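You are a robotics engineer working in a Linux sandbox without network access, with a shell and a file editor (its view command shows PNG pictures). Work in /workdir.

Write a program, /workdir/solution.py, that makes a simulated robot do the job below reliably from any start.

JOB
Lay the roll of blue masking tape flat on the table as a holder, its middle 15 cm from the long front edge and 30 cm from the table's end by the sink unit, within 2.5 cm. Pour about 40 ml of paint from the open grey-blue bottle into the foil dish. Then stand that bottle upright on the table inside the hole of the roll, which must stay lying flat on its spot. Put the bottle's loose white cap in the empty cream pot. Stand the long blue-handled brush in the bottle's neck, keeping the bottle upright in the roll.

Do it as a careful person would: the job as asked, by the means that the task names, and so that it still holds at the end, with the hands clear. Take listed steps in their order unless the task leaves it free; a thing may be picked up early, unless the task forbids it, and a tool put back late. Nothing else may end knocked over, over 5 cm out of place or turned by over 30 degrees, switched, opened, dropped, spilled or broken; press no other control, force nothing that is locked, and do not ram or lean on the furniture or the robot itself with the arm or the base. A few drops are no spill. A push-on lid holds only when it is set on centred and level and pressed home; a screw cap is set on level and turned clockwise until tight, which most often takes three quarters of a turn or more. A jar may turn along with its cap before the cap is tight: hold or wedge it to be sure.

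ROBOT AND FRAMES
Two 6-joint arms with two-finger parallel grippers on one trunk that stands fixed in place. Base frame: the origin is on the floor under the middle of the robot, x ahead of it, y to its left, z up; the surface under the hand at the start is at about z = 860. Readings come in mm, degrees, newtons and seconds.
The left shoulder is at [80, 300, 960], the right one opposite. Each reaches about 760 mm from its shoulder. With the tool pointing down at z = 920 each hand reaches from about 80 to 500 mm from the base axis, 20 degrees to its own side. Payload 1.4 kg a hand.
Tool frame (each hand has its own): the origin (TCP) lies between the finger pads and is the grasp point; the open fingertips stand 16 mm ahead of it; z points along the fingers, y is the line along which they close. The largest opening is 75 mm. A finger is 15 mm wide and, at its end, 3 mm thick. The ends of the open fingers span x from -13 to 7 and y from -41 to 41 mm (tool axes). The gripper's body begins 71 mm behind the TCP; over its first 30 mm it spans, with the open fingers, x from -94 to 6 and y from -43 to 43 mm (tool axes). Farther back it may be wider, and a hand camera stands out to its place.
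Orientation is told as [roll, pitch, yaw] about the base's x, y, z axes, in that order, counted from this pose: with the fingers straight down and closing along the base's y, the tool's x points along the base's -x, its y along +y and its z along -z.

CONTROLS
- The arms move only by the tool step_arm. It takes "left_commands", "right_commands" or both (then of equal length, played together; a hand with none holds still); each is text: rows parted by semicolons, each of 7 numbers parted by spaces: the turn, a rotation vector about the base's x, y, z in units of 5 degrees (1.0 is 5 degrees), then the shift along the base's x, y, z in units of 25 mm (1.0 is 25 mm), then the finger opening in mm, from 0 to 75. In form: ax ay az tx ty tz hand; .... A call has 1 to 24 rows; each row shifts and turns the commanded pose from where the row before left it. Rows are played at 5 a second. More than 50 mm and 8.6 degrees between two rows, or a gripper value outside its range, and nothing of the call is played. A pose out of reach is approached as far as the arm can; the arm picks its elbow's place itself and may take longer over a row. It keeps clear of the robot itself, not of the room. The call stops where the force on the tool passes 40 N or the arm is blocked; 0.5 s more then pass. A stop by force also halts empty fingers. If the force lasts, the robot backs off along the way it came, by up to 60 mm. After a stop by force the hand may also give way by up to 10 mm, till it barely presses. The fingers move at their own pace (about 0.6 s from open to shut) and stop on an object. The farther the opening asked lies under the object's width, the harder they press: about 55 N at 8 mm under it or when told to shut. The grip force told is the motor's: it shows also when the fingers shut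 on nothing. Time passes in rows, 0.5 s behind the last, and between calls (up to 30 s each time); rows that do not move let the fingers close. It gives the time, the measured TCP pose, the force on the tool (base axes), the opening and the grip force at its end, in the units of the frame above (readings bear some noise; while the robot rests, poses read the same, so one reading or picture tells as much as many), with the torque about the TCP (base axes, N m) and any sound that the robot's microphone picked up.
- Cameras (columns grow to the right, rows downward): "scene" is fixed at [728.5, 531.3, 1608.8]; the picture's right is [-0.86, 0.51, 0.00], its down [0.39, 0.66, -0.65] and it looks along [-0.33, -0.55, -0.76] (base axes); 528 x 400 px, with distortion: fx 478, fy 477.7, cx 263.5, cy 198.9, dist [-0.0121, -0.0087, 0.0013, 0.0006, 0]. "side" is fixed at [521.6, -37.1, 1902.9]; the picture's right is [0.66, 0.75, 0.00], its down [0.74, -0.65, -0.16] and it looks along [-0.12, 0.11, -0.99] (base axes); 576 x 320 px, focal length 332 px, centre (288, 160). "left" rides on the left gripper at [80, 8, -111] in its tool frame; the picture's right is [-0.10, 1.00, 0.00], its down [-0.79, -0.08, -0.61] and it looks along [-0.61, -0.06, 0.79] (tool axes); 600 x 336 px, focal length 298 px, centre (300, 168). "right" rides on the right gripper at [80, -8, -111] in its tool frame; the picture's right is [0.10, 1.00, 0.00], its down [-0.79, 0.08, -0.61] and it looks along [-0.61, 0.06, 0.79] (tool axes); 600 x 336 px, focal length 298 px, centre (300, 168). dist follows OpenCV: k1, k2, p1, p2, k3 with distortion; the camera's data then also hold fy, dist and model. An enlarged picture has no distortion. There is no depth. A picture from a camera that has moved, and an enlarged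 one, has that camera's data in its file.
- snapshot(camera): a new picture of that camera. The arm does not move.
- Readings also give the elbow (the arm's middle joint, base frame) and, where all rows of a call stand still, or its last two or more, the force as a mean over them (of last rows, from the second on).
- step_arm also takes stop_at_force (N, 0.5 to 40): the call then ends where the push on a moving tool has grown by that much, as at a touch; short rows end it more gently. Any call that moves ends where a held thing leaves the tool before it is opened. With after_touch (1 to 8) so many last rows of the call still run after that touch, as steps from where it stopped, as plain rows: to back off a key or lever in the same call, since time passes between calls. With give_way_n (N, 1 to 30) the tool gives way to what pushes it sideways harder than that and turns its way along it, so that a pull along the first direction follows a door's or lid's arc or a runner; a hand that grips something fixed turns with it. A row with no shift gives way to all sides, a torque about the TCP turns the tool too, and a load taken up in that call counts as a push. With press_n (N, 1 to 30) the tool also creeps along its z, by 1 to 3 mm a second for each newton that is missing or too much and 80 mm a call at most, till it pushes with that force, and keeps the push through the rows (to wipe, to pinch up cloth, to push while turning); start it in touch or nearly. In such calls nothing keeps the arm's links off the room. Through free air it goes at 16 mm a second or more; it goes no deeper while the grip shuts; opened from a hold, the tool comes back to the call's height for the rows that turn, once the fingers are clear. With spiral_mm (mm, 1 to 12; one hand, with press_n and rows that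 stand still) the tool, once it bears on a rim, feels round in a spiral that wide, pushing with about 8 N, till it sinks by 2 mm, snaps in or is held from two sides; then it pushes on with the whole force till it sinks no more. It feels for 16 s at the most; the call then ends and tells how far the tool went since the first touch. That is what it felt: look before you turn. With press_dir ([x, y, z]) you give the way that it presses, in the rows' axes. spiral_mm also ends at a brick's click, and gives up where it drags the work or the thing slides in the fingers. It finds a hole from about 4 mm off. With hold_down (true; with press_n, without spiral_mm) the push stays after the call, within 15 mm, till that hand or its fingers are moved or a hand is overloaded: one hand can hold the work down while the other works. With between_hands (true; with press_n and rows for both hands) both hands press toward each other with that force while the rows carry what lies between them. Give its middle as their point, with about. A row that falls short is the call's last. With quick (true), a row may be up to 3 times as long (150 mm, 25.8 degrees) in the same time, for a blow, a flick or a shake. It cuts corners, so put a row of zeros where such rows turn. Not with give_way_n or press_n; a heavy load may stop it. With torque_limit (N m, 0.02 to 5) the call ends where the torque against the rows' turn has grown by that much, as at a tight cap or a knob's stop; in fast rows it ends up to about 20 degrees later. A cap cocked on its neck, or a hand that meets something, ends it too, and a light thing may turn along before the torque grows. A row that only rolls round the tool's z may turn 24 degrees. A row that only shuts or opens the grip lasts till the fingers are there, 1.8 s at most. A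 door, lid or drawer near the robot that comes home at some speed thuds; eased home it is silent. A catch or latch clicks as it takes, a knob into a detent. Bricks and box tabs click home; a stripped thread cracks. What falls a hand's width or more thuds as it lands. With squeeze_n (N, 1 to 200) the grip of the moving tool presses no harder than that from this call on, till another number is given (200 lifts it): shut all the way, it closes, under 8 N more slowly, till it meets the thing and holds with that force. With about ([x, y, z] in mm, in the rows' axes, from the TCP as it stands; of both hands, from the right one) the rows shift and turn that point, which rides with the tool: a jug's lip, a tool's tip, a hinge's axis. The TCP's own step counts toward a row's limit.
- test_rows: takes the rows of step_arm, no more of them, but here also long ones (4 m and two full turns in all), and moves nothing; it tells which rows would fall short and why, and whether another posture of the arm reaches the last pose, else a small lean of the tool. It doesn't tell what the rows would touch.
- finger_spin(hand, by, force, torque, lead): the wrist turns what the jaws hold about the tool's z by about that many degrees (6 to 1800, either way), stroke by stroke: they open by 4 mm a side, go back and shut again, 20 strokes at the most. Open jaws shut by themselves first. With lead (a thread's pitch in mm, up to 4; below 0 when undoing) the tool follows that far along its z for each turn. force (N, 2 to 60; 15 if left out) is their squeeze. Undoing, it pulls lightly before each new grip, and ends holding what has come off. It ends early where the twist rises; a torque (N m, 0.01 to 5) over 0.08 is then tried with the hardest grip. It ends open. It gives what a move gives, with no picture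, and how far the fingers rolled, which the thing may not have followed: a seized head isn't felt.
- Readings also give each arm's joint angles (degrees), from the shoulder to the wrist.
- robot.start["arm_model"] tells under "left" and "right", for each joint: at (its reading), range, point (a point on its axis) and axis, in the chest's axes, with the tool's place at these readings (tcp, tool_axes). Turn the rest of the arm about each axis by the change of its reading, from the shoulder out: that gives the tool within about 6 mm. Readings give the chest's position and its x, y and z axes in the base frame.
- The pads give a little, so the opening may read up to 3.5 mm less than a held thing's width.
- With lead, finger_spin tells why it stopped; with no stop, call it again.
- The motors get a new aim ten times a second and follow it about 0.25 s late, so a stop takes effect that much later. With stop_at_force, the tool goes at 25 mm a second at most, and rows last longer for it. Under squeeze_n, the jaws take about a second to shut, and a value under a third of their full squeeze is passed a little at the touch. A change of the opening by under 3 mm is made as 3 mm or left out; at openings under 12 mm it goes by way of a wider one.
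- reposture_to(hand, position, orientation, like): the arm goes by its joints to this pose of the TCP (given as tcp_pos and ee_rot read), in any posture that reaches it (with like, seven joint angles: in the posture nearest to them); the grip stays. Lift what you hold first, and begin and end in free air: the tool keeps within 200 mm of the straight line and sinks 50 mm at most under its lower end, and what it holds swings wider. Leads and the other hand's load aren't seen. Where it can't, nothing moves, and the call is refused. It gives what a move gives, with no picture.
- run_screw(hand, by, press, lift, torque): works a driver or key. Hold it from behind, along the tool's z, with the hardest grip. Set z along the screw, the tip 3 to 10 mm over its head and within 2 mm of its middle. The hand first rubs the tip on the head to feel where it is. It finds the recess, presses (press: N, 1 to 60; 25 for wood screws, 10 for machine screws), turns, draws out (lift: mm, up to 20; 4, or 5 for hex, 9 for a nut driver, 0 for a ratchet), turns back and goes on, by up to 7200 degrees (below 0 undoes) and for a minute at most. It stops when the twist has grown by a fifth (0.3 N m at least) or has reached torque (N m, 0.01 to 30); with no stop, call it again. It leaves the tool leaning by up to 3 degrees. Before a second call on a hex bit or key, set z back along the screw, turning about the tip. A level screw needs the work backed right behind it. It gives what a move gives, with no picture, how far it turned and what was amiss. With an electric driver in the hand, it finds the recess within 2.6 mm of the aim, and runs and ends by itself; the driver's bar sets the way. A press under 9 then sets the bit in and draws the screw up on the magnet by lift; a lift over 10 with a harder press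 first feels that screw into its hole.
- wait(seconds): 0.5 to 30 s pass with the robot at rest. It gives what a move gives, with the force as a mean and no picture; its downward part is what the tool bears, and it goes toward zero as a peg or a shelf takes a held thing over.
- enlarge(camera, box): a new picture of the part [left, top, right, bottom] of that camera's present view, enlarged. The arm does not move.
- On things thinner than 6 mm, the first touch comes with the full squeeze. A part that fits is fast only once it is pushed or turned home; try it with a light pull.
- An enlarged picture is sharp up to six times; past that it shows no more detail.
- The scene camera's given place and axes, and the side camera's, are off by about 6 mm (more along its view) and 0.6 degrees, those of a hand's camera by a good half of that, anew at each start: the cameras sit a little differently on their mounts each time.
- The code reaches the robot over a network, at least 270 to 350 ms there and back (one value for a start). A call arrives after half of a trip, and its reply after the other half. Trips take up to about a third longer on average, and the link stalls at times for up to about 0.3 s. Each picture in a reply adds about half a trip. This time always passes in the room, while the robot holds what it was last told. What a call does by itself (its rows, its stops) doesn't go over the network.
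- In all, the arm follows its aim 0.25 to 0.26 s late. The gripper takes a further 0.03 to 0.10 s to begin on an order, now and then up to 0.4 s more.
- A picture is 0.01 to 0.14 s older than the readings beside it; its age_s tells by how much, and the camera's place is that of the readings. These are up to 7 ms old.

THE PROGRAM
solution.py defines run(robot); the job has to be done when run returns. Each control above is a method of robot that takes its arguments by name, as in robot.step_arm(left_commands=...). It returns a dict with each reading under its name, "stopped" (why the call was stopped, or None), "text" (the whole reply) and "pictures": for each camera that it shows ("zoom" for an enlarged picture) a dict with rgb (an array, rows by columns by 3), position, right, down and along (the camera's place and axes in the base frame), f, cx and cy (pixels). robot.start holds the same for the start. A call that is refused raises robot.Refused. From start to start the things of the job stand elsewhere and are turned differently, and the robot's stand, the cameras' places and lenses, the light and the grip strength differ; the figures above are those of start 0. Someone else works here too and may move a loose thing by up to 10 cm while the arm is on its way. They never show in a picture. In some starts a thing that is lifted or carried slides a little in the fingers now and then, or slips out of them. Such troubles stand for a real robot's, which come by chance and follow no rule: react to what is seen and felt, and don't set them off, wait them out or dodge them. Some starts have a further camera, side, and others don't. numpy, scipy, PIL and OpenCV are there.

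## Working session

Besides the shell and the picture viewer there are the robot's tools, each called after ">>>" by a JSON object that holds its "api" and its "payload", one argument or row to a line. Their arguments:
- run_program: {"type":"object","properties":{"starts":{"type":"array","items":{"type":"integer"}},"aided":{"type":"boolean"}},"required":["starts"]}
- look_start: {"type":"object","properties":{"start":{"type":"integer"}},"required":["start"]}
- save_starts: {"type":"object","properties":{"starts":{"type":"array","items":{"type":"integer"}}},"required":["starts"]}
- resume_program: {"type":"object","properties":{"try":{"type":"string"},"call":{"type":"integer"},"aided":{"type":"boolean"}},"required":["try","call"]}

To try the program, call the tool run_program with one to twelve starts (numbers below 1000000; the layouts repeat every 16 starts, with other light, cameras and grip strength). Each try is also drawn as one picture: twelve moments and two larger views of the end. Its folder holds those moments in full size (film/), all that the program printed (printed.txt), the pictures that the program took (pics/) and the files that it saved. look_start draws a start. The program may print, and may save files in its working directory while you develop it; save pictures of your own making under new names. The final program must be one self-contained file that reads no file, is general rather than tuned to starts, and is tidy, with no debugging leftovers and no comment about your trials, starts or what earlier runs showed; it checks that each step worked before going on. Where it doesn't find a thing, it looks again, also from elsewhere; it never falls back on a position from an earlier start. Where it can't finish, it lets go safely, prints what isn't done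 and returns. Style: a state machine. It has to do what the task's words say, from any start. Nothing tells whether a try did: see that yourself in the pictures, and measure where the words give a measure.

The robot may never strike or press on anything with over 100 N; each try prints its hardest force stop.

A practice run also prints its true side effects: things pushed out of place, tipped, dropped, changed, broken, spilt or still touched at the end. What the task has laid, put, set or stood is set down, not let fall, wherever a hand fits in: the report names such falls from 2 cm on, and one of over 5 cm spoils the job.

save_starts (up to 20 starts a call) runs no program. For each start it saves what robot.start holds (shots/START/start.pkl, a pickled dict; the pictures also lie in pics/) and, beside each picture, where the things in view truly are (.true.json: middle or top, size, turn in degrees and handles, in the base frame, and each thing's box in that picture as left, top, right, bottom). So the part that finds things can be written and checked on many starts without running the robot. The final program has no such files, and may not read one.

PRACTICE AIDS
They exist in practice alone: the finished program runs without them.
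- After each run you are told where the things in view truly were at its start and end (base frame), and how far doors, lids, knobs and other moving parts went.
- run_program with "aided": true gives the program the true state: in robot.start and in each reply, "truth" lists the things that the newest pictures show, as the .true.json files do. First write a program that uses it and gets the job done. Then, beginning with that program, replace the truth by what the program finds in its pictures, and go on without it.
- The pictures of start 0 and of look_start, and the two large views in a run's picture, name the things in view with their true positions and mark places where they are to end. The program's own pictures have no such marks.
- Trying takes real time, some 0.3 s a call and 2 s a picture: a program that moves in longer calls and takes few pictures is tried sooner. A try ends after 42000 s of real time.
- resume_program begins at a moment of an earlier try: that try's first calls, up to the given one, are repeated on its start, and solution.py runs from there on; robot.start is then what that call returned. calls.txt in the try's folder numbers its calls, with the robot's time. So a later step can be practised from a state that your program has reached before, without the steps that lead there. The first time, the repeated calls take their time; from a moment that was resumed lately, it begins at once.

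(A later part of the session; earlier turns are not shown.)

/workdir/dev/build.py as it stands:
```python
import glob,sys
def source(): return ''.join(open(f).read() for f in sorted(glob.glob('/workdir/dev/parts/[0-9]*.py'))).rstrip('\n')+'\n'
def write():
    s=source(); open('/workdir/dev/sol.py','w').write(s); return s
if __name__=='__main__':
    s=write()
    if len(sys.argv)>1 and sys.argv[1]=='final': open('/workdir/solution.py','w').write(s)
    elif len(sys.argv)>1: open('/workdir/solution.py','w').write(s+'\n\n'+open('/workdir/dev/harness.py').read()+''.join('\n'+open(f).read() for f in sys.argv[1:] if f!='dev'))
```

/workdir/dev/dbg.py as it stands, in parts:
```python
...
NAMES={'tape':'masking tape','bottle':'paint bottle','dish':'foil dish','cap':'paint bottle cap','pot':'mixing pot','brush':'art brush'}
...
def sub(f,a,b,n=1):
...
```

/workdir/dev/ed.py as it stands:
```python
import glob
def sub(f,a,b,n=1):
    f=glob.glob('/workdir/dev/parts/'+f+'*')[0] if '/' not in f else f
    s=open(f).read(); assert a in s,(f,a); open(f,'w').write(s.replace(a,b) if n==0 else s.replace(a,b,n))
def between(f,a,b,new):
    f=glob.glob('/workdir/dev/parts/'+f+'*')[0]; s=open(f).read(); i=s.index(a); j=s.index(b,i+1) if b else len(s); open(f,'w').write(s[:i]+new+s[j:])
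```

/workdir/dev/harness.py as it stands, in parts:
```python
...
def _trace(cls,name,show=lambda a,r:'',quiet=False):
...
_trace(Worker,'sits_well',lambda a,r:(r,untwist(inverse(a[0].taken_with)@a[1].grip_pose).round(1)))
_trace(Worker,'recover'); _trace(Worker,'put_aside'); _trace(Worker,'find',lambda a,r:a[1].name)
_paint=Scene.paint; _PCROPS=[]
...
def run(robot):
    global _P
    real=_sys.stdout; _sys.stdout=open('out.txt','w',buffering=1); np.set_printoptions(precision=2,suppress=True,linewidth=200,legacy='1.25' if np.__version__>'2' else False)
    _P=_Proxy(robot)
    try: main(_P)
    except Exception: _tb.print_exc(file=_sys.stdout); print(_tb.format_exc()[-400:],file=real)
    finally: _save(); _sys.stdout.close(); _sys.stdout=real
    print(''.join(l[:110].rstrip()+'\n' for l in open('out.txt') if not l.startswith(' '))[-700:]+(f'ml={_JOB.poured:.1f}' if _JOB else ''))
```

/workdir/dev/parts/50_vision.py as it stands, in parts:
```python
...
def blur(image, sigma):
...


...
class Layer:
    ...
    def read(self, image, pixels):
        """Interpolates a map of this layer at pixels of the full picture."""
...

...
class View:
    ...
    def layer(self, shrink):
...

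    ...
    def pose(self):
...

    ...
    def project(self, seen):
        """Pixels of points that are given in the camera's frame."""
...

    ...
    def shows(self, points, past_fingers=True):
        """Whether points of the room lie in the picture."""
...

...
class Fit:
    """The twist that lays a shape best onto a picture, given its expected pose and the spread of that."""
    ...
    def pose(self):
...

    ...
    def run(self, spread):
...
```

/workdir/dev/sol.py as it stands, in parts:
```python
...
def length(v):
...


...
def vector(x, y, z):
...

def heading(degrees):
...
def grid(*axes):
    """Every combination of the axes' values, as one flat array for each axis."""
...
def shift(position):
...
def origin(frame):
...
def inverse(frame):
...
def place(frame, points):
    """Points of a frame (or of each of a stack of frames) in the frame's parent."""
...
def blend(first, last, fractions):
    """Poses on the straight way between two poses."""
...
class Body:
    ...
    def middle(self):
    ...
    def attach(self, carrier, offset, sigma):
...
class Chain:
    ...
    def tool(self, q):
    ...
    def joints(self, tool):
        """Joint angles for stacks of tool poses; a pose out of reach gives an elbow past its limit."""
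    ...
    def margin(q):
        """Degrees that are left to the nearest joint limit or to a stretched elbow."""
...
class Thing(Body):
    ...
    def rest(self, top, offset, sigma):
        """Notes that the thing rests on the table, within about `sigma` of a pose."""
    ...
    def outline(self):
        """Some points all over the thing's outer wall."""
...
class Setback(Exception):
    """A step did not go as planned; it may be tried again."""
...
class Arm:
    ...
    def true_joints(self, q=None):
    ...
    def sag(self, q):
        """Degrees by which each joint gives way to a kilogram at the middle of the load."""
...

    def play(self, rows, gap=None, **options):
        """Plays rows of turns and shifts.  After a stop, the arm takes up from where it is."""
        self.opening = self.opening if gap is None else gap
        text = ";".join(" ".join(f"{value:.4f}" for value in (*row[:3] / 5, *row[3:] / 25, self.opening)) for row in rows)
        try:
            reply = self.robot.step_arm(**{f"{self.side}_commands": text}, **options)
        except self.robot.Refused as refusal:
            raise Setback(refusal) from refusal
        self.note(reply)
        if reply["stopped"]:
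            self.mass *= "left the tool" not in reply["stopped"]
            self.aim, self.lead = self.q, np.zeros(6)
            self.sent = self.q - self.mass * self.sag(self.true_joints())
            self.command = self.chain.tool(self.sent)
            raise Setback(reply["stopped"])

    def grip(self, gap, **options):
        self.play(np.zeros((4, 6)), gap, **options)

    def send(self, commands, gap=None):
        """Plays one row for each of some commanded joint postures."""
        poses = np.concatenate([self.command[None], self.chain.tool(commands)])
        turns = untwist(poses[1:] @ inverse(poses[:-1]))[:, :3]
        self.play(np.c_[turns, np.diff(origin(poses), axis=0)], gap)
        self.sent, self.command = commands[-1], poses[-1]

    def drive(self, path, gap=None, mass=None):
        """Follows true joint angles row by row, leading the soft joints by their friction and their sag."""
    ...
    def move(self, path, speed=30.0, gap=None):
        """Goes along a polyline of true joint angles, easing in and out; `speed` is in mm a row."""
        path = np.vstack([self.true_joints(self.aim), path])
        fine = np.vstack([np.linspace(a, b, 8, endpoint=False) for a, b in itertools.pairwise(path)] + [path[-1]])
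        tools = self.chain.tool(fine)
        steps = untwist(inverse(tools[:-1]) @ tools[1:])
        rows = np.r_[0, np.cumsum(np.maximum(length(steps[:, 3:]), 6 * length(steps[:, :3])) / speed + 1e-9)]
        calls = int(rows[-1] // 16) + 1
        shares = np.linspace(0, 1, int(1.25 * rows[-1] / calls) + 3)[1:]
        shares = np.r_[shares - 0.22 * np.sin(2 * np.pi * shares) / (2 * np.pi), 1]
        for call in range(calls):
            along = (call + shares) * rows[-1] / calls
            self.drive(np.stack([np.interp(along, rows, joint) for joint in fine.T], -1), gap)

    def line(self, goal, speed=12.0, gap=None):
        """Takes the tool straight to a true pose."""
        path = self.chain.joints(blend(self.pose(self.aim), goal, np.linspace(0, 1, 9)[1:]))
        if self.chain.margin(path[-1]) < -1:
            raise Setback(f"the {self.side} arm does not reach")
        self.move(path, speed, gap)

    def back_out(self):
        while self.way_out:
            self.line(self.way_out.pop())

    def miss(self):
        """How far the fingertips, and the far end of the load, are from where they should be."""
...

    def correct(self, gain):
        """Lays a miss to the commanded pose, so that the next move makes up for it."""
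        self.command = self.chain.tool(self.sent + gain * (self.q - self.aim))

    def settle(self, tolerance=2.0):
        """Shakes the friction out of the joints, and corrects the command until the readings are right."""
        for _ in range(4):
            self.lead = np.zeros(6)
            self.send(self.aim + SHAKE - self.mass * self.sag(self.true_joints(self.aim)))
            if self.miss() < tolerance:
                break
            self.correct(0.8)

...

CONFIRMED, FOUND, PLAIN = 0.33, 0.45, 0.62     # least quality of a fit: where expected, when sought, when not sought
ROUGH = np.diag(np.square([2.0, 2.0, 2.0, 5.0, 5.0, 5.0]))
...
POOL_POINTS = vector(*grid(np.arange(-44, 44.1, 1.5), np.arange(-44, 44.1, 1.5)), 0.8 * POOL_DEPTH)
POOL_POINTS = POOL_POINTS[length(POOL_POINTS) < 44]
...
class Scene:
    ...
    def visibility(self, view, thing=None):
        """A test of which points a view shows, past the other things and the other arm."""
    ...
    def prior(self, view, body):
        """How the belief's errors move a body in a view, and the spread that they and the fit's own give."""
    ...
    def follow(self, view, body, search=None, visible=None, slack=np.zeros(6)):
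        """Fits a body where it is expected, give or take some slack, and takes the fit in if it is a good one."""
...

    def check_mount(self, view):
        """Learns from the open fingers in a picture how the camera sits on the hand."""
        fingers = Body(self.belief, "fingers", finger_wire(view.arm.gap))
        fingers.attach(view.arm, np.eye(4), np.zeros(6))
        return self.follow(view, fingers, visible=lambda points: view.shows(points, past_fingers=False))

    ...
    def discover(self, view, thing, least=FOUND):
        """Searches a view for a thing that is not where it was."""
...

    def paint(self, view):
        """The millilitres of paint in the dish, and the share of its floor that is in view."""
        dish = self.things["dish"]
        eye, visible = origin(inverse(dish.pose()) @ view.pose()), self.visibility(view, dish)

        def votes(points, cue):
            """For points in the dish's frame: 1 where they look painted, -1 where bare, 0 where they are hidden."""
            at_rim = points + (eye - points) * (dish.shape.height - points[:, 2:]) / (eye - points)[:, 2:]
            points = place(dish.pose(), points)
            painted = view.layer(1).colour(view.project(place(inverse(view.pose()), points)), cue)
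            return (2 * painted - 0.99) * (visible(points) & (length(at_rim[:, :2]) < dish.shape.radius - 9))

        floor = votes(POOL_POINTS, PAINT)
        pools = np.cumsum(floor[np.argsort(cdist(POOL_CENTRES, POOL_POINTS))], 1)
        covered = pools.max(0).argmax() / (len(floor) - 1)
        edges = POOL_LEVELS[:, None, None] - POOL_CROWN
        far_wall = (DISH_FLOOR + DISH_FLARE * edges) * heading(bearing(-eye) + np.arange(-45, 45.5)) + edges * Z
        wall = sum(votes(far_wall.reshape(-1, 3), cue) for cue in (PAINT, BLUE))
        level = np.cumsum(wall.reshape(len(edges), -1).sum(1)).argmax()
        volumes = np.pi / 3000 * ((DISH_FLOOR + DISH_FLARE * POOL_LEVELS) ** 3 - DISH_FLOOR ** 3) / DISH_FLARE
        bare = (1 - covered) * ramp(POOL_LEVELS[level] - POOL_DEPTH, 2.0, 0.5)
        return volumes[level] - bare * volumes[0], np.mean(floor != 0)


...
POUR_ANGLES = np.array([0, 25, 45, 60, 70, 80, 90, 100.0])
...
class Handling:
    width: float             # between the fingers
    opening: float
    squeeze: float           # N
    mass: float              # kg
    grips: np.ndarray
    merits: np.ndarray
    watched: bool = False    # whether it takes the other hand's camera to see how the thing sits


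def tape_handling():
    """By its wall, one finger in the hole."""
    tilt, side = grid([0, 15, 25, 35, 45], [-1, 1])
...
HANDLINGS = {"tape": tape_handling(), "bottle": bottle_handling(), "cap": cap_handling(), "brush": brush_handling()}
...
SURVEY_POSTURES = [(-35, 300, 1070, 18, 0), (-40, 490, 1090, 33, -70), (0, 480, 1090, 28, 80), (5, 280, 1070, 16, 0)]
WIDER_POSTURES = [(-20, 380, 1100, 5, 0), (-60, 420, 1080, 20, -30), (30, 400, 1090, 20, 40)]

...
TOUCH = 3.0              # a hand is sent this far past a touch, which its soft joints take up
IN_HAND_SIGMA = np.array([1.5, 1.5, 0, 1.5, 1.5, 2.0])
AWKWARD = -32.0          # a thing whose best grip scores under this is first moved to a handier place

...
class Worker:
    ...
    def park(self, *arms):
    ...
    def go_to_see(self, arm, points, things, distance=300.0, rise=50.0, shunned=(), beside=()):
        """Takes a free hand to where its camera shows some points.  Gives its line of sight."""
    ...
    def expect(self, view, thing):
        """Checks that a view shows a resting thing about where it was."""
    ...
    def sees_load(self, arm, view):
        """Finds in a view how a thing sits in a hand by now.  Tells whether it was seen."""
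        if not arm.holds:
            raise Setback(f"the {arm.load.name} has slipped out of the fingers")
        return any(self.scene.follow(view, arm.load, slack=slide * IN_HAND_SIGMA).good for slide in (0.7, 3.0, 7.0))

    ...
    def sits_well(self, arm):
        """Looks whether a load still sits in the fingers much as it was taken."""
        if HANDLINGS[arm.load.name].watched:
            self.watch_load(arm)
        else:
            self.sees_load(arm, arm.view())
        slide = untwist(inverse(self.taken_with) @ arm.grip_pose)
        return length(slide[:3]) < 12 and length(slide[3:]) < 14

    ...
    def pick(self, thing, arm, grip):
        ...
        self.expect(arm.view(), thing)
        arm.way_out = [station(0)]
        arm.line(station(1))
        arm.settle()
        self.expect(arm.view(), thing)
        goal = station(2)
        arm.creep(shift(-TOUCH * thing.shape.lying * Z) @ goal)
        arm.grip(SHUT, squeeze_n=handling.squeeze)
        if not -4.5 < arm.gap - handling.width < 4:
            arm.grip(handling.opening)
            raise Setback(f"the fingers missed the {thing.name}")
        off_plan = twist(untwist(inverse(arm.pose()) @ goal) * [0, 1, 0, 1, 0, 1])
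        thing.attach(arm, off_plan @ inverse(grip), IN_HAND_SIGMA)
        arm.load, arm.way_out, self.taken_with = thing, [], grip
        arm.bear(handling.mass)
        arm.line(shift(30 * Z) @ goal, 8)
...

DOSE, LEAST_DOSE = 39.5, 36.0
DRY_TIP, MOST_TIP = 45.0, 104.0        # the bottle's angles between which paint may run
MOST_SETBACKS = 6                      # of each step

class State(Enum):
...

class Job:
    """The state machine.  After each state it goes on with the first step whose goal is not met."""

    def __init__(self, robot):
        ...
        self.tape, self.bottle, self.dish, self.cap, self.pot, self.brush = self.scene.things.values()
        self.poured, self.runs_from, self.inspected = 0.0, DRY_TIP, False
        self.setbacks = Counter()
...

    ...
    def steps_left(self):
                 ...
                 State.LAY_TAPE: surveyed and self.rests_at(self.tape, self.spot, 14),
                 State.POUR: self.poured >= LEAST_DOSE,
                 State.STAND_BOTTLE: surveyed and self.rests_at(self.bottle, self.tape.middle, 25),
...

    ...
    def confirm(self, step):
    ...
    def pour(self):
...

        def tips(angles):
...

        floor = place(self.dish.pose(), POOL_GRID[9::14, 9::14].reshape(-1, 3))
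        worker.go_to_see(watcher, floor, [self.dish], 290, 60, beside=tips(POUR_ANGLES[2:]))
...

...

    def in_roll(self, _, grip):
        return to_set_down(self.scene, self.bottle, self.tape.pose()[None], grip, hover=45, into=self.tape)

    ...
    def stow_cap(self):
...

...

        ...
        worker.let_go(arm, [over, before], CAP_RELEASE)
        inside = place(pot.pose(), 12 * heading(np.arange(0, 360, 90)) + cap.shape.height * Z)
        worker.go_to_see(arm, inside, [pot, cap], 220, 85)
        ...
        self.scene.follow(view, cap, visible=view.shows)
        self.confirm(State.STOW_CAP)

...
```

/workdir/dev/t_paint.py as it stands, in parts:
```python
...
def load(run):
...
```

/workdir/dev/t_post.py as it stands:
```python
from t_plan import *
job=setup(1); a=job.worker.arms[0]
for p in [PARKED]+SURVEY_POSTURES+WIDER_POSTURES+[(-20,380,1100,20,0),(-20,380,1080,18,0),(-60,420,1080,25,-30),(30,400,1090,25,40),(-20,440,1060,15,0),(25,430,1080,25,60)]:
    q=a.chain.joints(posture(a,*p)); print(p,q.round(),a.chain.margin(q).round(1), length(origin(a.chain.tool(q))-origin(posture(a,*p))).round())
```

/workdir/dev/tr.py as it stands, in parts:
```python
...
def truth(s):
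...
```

View /workdir/dev/m1.png

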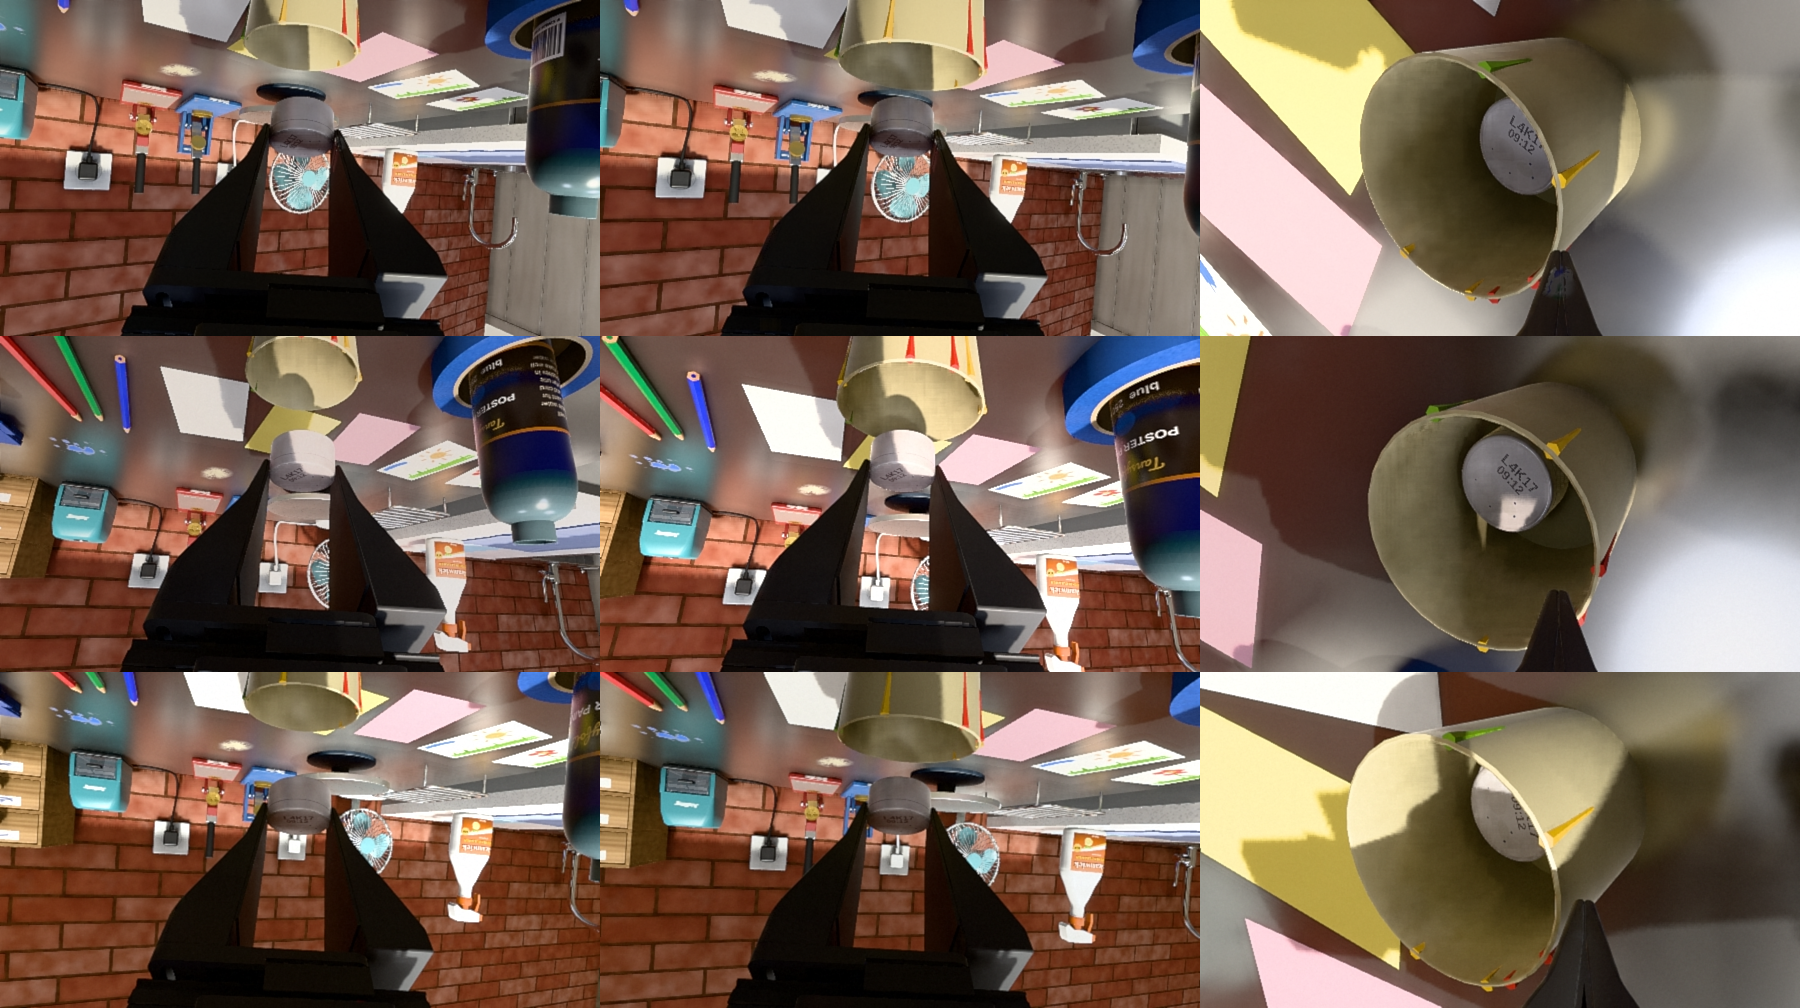

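```bash
cd /workdir/dev; python - <<'E'
from ed import *
# arm
between('55','    def play(self, rows','    def grip(self','''    def take_up(self):
        """Takes it that the arm is commanded to where it stands."""
        self.aim, self.lead = self.q, np.zeros(6)
        self.sent = self.q - self.mass * self.sag(self.true_joints())
        self.command = self.chain.tool(self.sent)

    def play(self, rows, gap=None, **options):
        """Plays rows of turns and shifts.  Tells whether all of them were in reach."""
        self.opening = self.opening if gap is None else gap
        text = ";".join(" ".join(f"{value:.4f}" for value in (*row[:3] / 5, *row[3:] / 25, self.opening)) for row in rows)
        try:
            reply = self.robot.step_arm(**{f"{self.side}_commands": text}, **options)
        except self.robot.Refused as refusal:
            self.take_up()
            raise Setback(refusal) from refusal
        self.note(reply)
        if reply["stopped"]:
            self.mass *= "left the tool" not in reply["stopped"]
            self.take_up()
            raise Setback(reply["stopped"])
        return "out of reach" not in reply["text"]

''')
sub('55','''        self.play(np.c_[turns, np.diff(origin(poses), axis=0)], gap)
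        self.sent, self.command = commands[-1], poses[-1]
''','''        if self.play(np.c_[turns, np.diff(origin(poses), axis=0)], gap):
            self.sent, self.command = commands[-1], poses[-1]
        else:
            self.take_up()
            if length(origin(self.command - poses[-1])) > 15:
                raise Setback(f"the {self.side} arm has fallen short")
''')
sub('55','''        path = np.vstack([self.true_joints(self.aim), path])
''','''        if self.chain.margin(path[-1]) < -1:
            raise Setback(f"the {self.side} arm does not reach")
        path = np.vstack([self.true_joints(self.aim), path])
''')
between('55','        path = self.chain.joints(blend(self.pose(self.aim), goal','\n    def back_out','''        self.move(self.chain.joints(blend(self.pose(self.aim), goal, np.linspace(0, 1, 9)[1:])), speed, gap)
''')
between('55','    def correct(self','\n    def settle','''    def correct(self, gain):
        """Lays a share of a miss to the commanded pose, so that the next row makes up for it."""
        off = self.q - self.aim
        self.command = self.chain.tool(self.sent + gain * off / max(1, self.miss() / 20, length(off) / 4))
''')
# scene
sub('60','    def check_mount(self','''    def follow_load(self, view, thing):
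        """Finds how a held thing sits by now: as it did, or slid or sunk in the fingers.  Tells whether it is seen."""
        fit = self.follow(view, thing, slack=0.7 * IN_HAND_SIGMA)
        if fit.good and fit.quality > SURE:
            return True
        spread, visible = self.prior(view, thing)[1], self.visibility(view, thing)
        most_sunk = min(thing.outline()[:, 2].min() - self.top.height, np.ptp(thing.outline()[:, 2]) / 2)
        guesses = [(shift(-sunk * Z) @ thing.pose(), spread + np.diag(np.square(slide * IN_HAND_SIGMA)))
                   for sunk in np.arange(0, max(most_sunk, 0) + 3, 12) for slide in (3.0, 7.0)]
        best = max((Fit(view, thing.shape, *guess, visible).run(guess[1]) for guess in guesses), key=attrgetter("quality"))
        if best.quality < max(FOUND, fit.good * (fit.quality + 0.08)):
            return fit.good
        thing.attach(thing.carrier, inverse(thing.carrier.pose()) @ best.pose, 3 * IN_HAND_SIGMA)
        return self.follow(view, thing).good

    def check_mount(self''')
sub('60','CONFIRMED, FOUND, PLAIN = 0.33, 0.45, 0.62     # least quality of a fit: where expected, when sought, when not sought',
 '''# The least quality of a fit: where it is expected, when it is sought, to rule out a better one, when it isn't sought.
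CONFIRMED, FOUND, SURE, PLAIN = 0.33, 0.45, 0.55, 0.62
IN_HAND_SIGMA = np.array([1.5, 1.5, 0, 1.5, 1.5, 2.0])''')
sub('60','    def paint(self, view):','''    def shows_cap_in_pot(self, view):
        """Whether a good part of the pot's opening is much less yellow than the rest."""
        pot = self.things["pot"]
        points = vector(*grid(np.arange(-29, 30), np.arange(-29, 30)), pot.shape.height)
        points = place(pot.pose(), points[length(points[:, :2]) < 29])
        pixels = view.project(place(inverse(view.pose()), points[view.shows(points)]))
        if len(pixels) < len(points) / 2:
            return False
        _, green, blue = view.layer(1).read(blur(view.layer(1).rgb, 1.5), pixels).T
        yellow = np.log((green + 10) / (blue + 10))
        return np.mean(yellow < np.median(yellow) - 0.16) > 0.03

    def paint(self, view):''')
# worker
sub('75','IN_HAND_SIGMA = np.array([1.5, 1.5, 0, 1.5, 1.5, 2.0])\n','')
sub('75','return any(self.scene.follow(view, arm.load, slack=slide * IN_HAND_SIGMA).good for slide in (0.7, 3.0, 7.0))','return self.scene.follow_load(view, arm.load)')
sub('75','WIDER_POSTURES = [(-20, 380, 1100, 5, 0), (-60, 420, 1080, 20, -30), (30, 400, 1090, 20, 40)]','WIDER_POSTURES = [(-60, 420, 1080, 25, -30), (-18, 430, 1060, 25, 0), (8, 440, 1040, 25, -50), (30, 400, 1090, 25, 40)]')
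sub('75','''        return length(slide[:3]) < 12 and length(slide[3:]) < 14''','''        return length(slide[:3]) < 12 and length(slide[3:]) < 14 and HANDLINGS[arm.load.name].fills(arm.gap)''')
sub('75','if not -4.5 < arm.gap - handling.width < 4:','if not handling.fills(arm.gap):')
sub('70',"to see how the thing sits\n","to see how the thing sits\n\n    def fills(self, gap):\n        return -4.5 < gap - self.width < 4\n")
# job
between('90','DOSE, LEAST_DOSE','MOST_SETBACKS = 6','''DOSE, LEAST_DOSE = 40.0, 33.0
DRY_TIP, MOST_TIP = 45.0, 100.0        # the bottle's angles between which paint may run
LEAST_YIELD = 4.5                      # ml for each further degree, once the paint runs
''')
sub('90','self.poured, self.runs_from, self.inspected = 0.0, DRY_TIP, False','self.dose, self.inspected = Dose(), False')
sub('90','self.poured >= LEAST_DOSE,','self.dose.reached,')
sub('90','''class Job:
''','''class Dose:
    """Tracks the paint in the dish, and tells how far to tip the bottle for a thin flow."""

    def __init__(self):
        self.seen = self.flow = 0.0
        self.runs_from, self.started_at, self.farthest = DRY_TIP, np.inf, DRY_TIP

    @property
    def amount(self):
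        """What is seen in the dish, or what must have run by the bottle's angle, if that is more."""
        return max(self.seen, 9 + LEAST_YIELD * (self.farthest - self.started_at))

    @property
    def reached(self):
        return self.amount >= LEAST_DOSE

    def note(self, seen, angle):
        self.seen, self.flow, self.farthest = seen, max(seen - self.seen, 0), max(self.farthest, angle)
        if seen > 9 and np.isinf(self.started_at) and angle > DRY_TIP:
            self.started_at = angle

    def next_angle(self, angle):
        """None when it is time to tip back, with what runs meanwhile."""
        self.runs_from = max(angle - 4, DRY_TIP)
        if self.amount + 1.1 * self.flow + 3 >= DOSE or angle >= MOST_TIP:
            return None
        if self.seen < 1:
            return angle + np.interp(angle, [DRY_TIP, 68, 80], [5, 1.5, 1.1])
        return angle + np.interp(self.flow, [0, 1.5, 3.5, 6, 12], [1, 0.6, 0, -1, -2])


class Job:
''')
between('90','        floor = place(self.dish.pose()','    def in_roll','''        pool = np.vstack([POOL_POINTS[::67], 48 * heading(np.arange(0, 360, 30)) + 8 * Z])
        worker.go_to_see(watcher, place(self.dish.pose(), pool), [self.dish], 400, 55, beside=tips(POUR_ANGLES[2:]))
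        worker.expect(watcher.view(), self.dish)
        arm.way_out = list(tips(POUR_ANGLES[:3]))
        arm.move(arm.chain.joints(tips(POUR_ANGLES[:3])), 15)
        self.measure_paint(watcher, DRY_TIP)
        for _ in range(3):
            if not self.dose.reached:
                self.pour_once(arm, watcher, tips)
        arm.back_out()
        self.confirm(State.POUR)

    def measure_paint(self, watcher, angle):
        view = watcher.view(self.dish.outline())
        fit = self.scene.follow(view, self.dish)
        amount, share = self.scene.paint(view)
        if share < 0.45 or fit.quality < 0.2:
            raise Setback("the dish is not in plain view")
        self.dose.note(amount, angle)

    def pour_once(self, arm, watcher, tips):
        """Tips the bottle bit by bit, and tips it back just before the dose is in the dish."""
        angle = self.dose.runs_from
        arm.move(arm.chain.joints(tips(np.linspace(DRY_TIP, angle, 5))), 15)
        while (further := self.dose.next_angle(angle)) is not None:
            angle = further
            arm.drive(arm.chain.joints(tips([angle, angle])))
            self.measure_paint(watcher, angle)
        arm.move(arm.chain.joints(tips(np.linspace(angle, DRY_TIP, 5))), 25)
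        arm.play(np.zeros((8, 6)))
        self.measure_paint(watcher, DRY_TIP)
        self.measure_paint(watcher, DRY_TIP)

''')
between('90','        inside = place(pot.pose(), 12','        self.confirm(State.STOW_CAP)','''        worker.go_to_see(arm, pot.outline(), [pot, cap], 220, 85)
        view = arm.view(pot.outline())
        if not (self.scene.follow(view, pot).good and self.scene.shows_cap_in_pot(view)):
            worker.park(*worker.arms)
            any(self.scene.discover(eye.view(), cap, PLAIN) for eye in worker.arms)
''')
sub('90','''        any(self.scene.discover(eye.view(), cap, PLAIN) for eye in worker.arms)
''','''        if any(self.scene.discover(eye.view(), cap, PLAIN) for eye in worker.arms):
                raise Setback("the cap lies beside the pot")
''')
sub('/workdir/dev/harness.py','_JOB.poured:.1f}','_JOB.dose.seen:.1f}/{_JOB.dose.amount:.1f}')
E
cat >> dbg.py <<'E'
class Done(Exception): pass
class Replay:
    class Refused(Exception): pass
    def __init__(s,run,stop=10**9):
        d=pickle.load(open(glob.glob(f'/workdir/runs/{run}*')[0]+'/log.pkl','rb')); s.start=d['start']; s.log=d['log']; s.i=0; s.stop=stop; s.truth={}
    def __getattr__(s,name):
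        def call(**k):
            if s.i>=min(s.stop,len(s.log)): raise Done('end')
            n,k0,r=s.log[s.i]
            if n!=name or set(k)!=set(k0): raise Done(f'diverged at {s.i+1}: {n} {list(k0)} vs {name} {list(k)}')
            s.i+=1; r=dict(r)
            if r.get('pictures'): r['pictures']={c:dict(p,rgb=cv2.imdecode(p['jpg'],1)) for c,p in r['pictures'].items()}
            for t in r.get('truth') or []: s.truth[t['name']]=t
            return r
        return call
E
cat > t_load.py <<'E'
from dbg import *
R=Replay(sys.argv[1]); f=Scene.follow_load
def g(self,view,th):
    t0=time.time(); r=f(self,view,th); t=R.truth.get(NAMES[th.name]); print(R.i,th.name,r,th.middle.round(1),t and (th.middle-t['centre']).round(1),round(time.time()-t0,1)); return r
Scene.follow_load=g
try: Job(R).run()
except Done as e: print(e)
E
python t_load.py 018_start168; sed -i 's/WIDER_POSTURES+\[.*\]:/WIDER_POSTURES:/' t_post.py; python t_post.py | tail -4; sed -n 20,38p parts/50_vision.py
```

```text
40 tape True [590.1 188.6 896.9] [-12.9   4.6   0.9] 0.0
46 tape True [611.3 104.7 898.6] [-10.7   4.7   0.6] 0.0
Setback while trying to pour the paint into the dish: stopped in row 7 (right hand): the held thing left the tool; the commanded pose is now the measured one
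74 bottle True [569.4 -80.7 933.2] [-4.6 -0.7  0.2] 0.8
diverged at 79: step_arm ['left_commands'] vs step_arm ['right_commands']
(-60, 420, 1080, 25, -30) [-57.  24.  53.  78.  91. -27.] 10.1 0.0
(-18, 430, 1060, 25, 0) [-18.  26.  54.  74.  90.   0.] 10.9 0.0
(8, 440, 1040, 25, -50) [ 13.  23.  66.  67.  92. -46.] 14.7 0.0
(30, 400, 1090, 25, 40) [26. 19. 59. 78. 88. 36.] 10.4 0.0

class Layer:
    """A picture, shrunk by a whole factor, and the maps that fits read from it."""

    def __init__(self, rgb, free, shrink):
        size = (rgb.shape[1] // shrink, rgb.shape[0] // shrink)
        self.scale = np.array(size) / rgb.shape[1::-1]
        self.shrink = shrink
        self.rgb = cv2.resize(rgb.astype(np.float32), size, interpolation=cv2.INTER_AREA)
        self.free = cv2.resize(free.astype(np.float32), size, interpolation=cv2.INTER_AREA)[..., None] > 0.5

    @cached_property
    def lab(self):
        return blur(cv2.cvtColor(self.rgb / 255, cv2.COLOR_RGB2Lab), 0.7)

    @cached_property
    def grain(self):
        """Near 1 on the fine, bright texture of fluted foil."""
        light = np.log(self.rgb.mean(2) + 15)
```

```bash
cd /workdir/dev; python - <<'E'
from ed import *
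sub('90','[1, 0.6, 0, -1, -2]','[0.7, 0.5, 0, -1, -2]')
sub('/workdir/dev/harness.py',"_trace(Worker,'recover');","_trace(Scene,'shows_cap_in_pot',lambda a,r:r); _trace(Worker,'recover');")
sub('/workdir/dev/harness.py',"if not l.startswith(' '))[-700:]","if not l.startswith(' '))[-500:]")
E
python t_load.py 018_start160 | tail -5; python build.py dev
```

```text
48 tape True [455.7 194.2 906.1] [-7.3  8.2  2.1] 0.0
53 tape True [512.9 155.1 904.6] [-7.1  8.1  3.6] 0.0
Setback while trying to pour the paint into the dish: stopped in row 7 (left hand): the held thing left the tool; the commanded pose is now the measured one
78 bottle True [460.3 -19.8 930.9] [-3.7  7.2 -2.1] 0.7
diverged at 86: step_arm ['left_commands'] vs snapshot ['camera']
```

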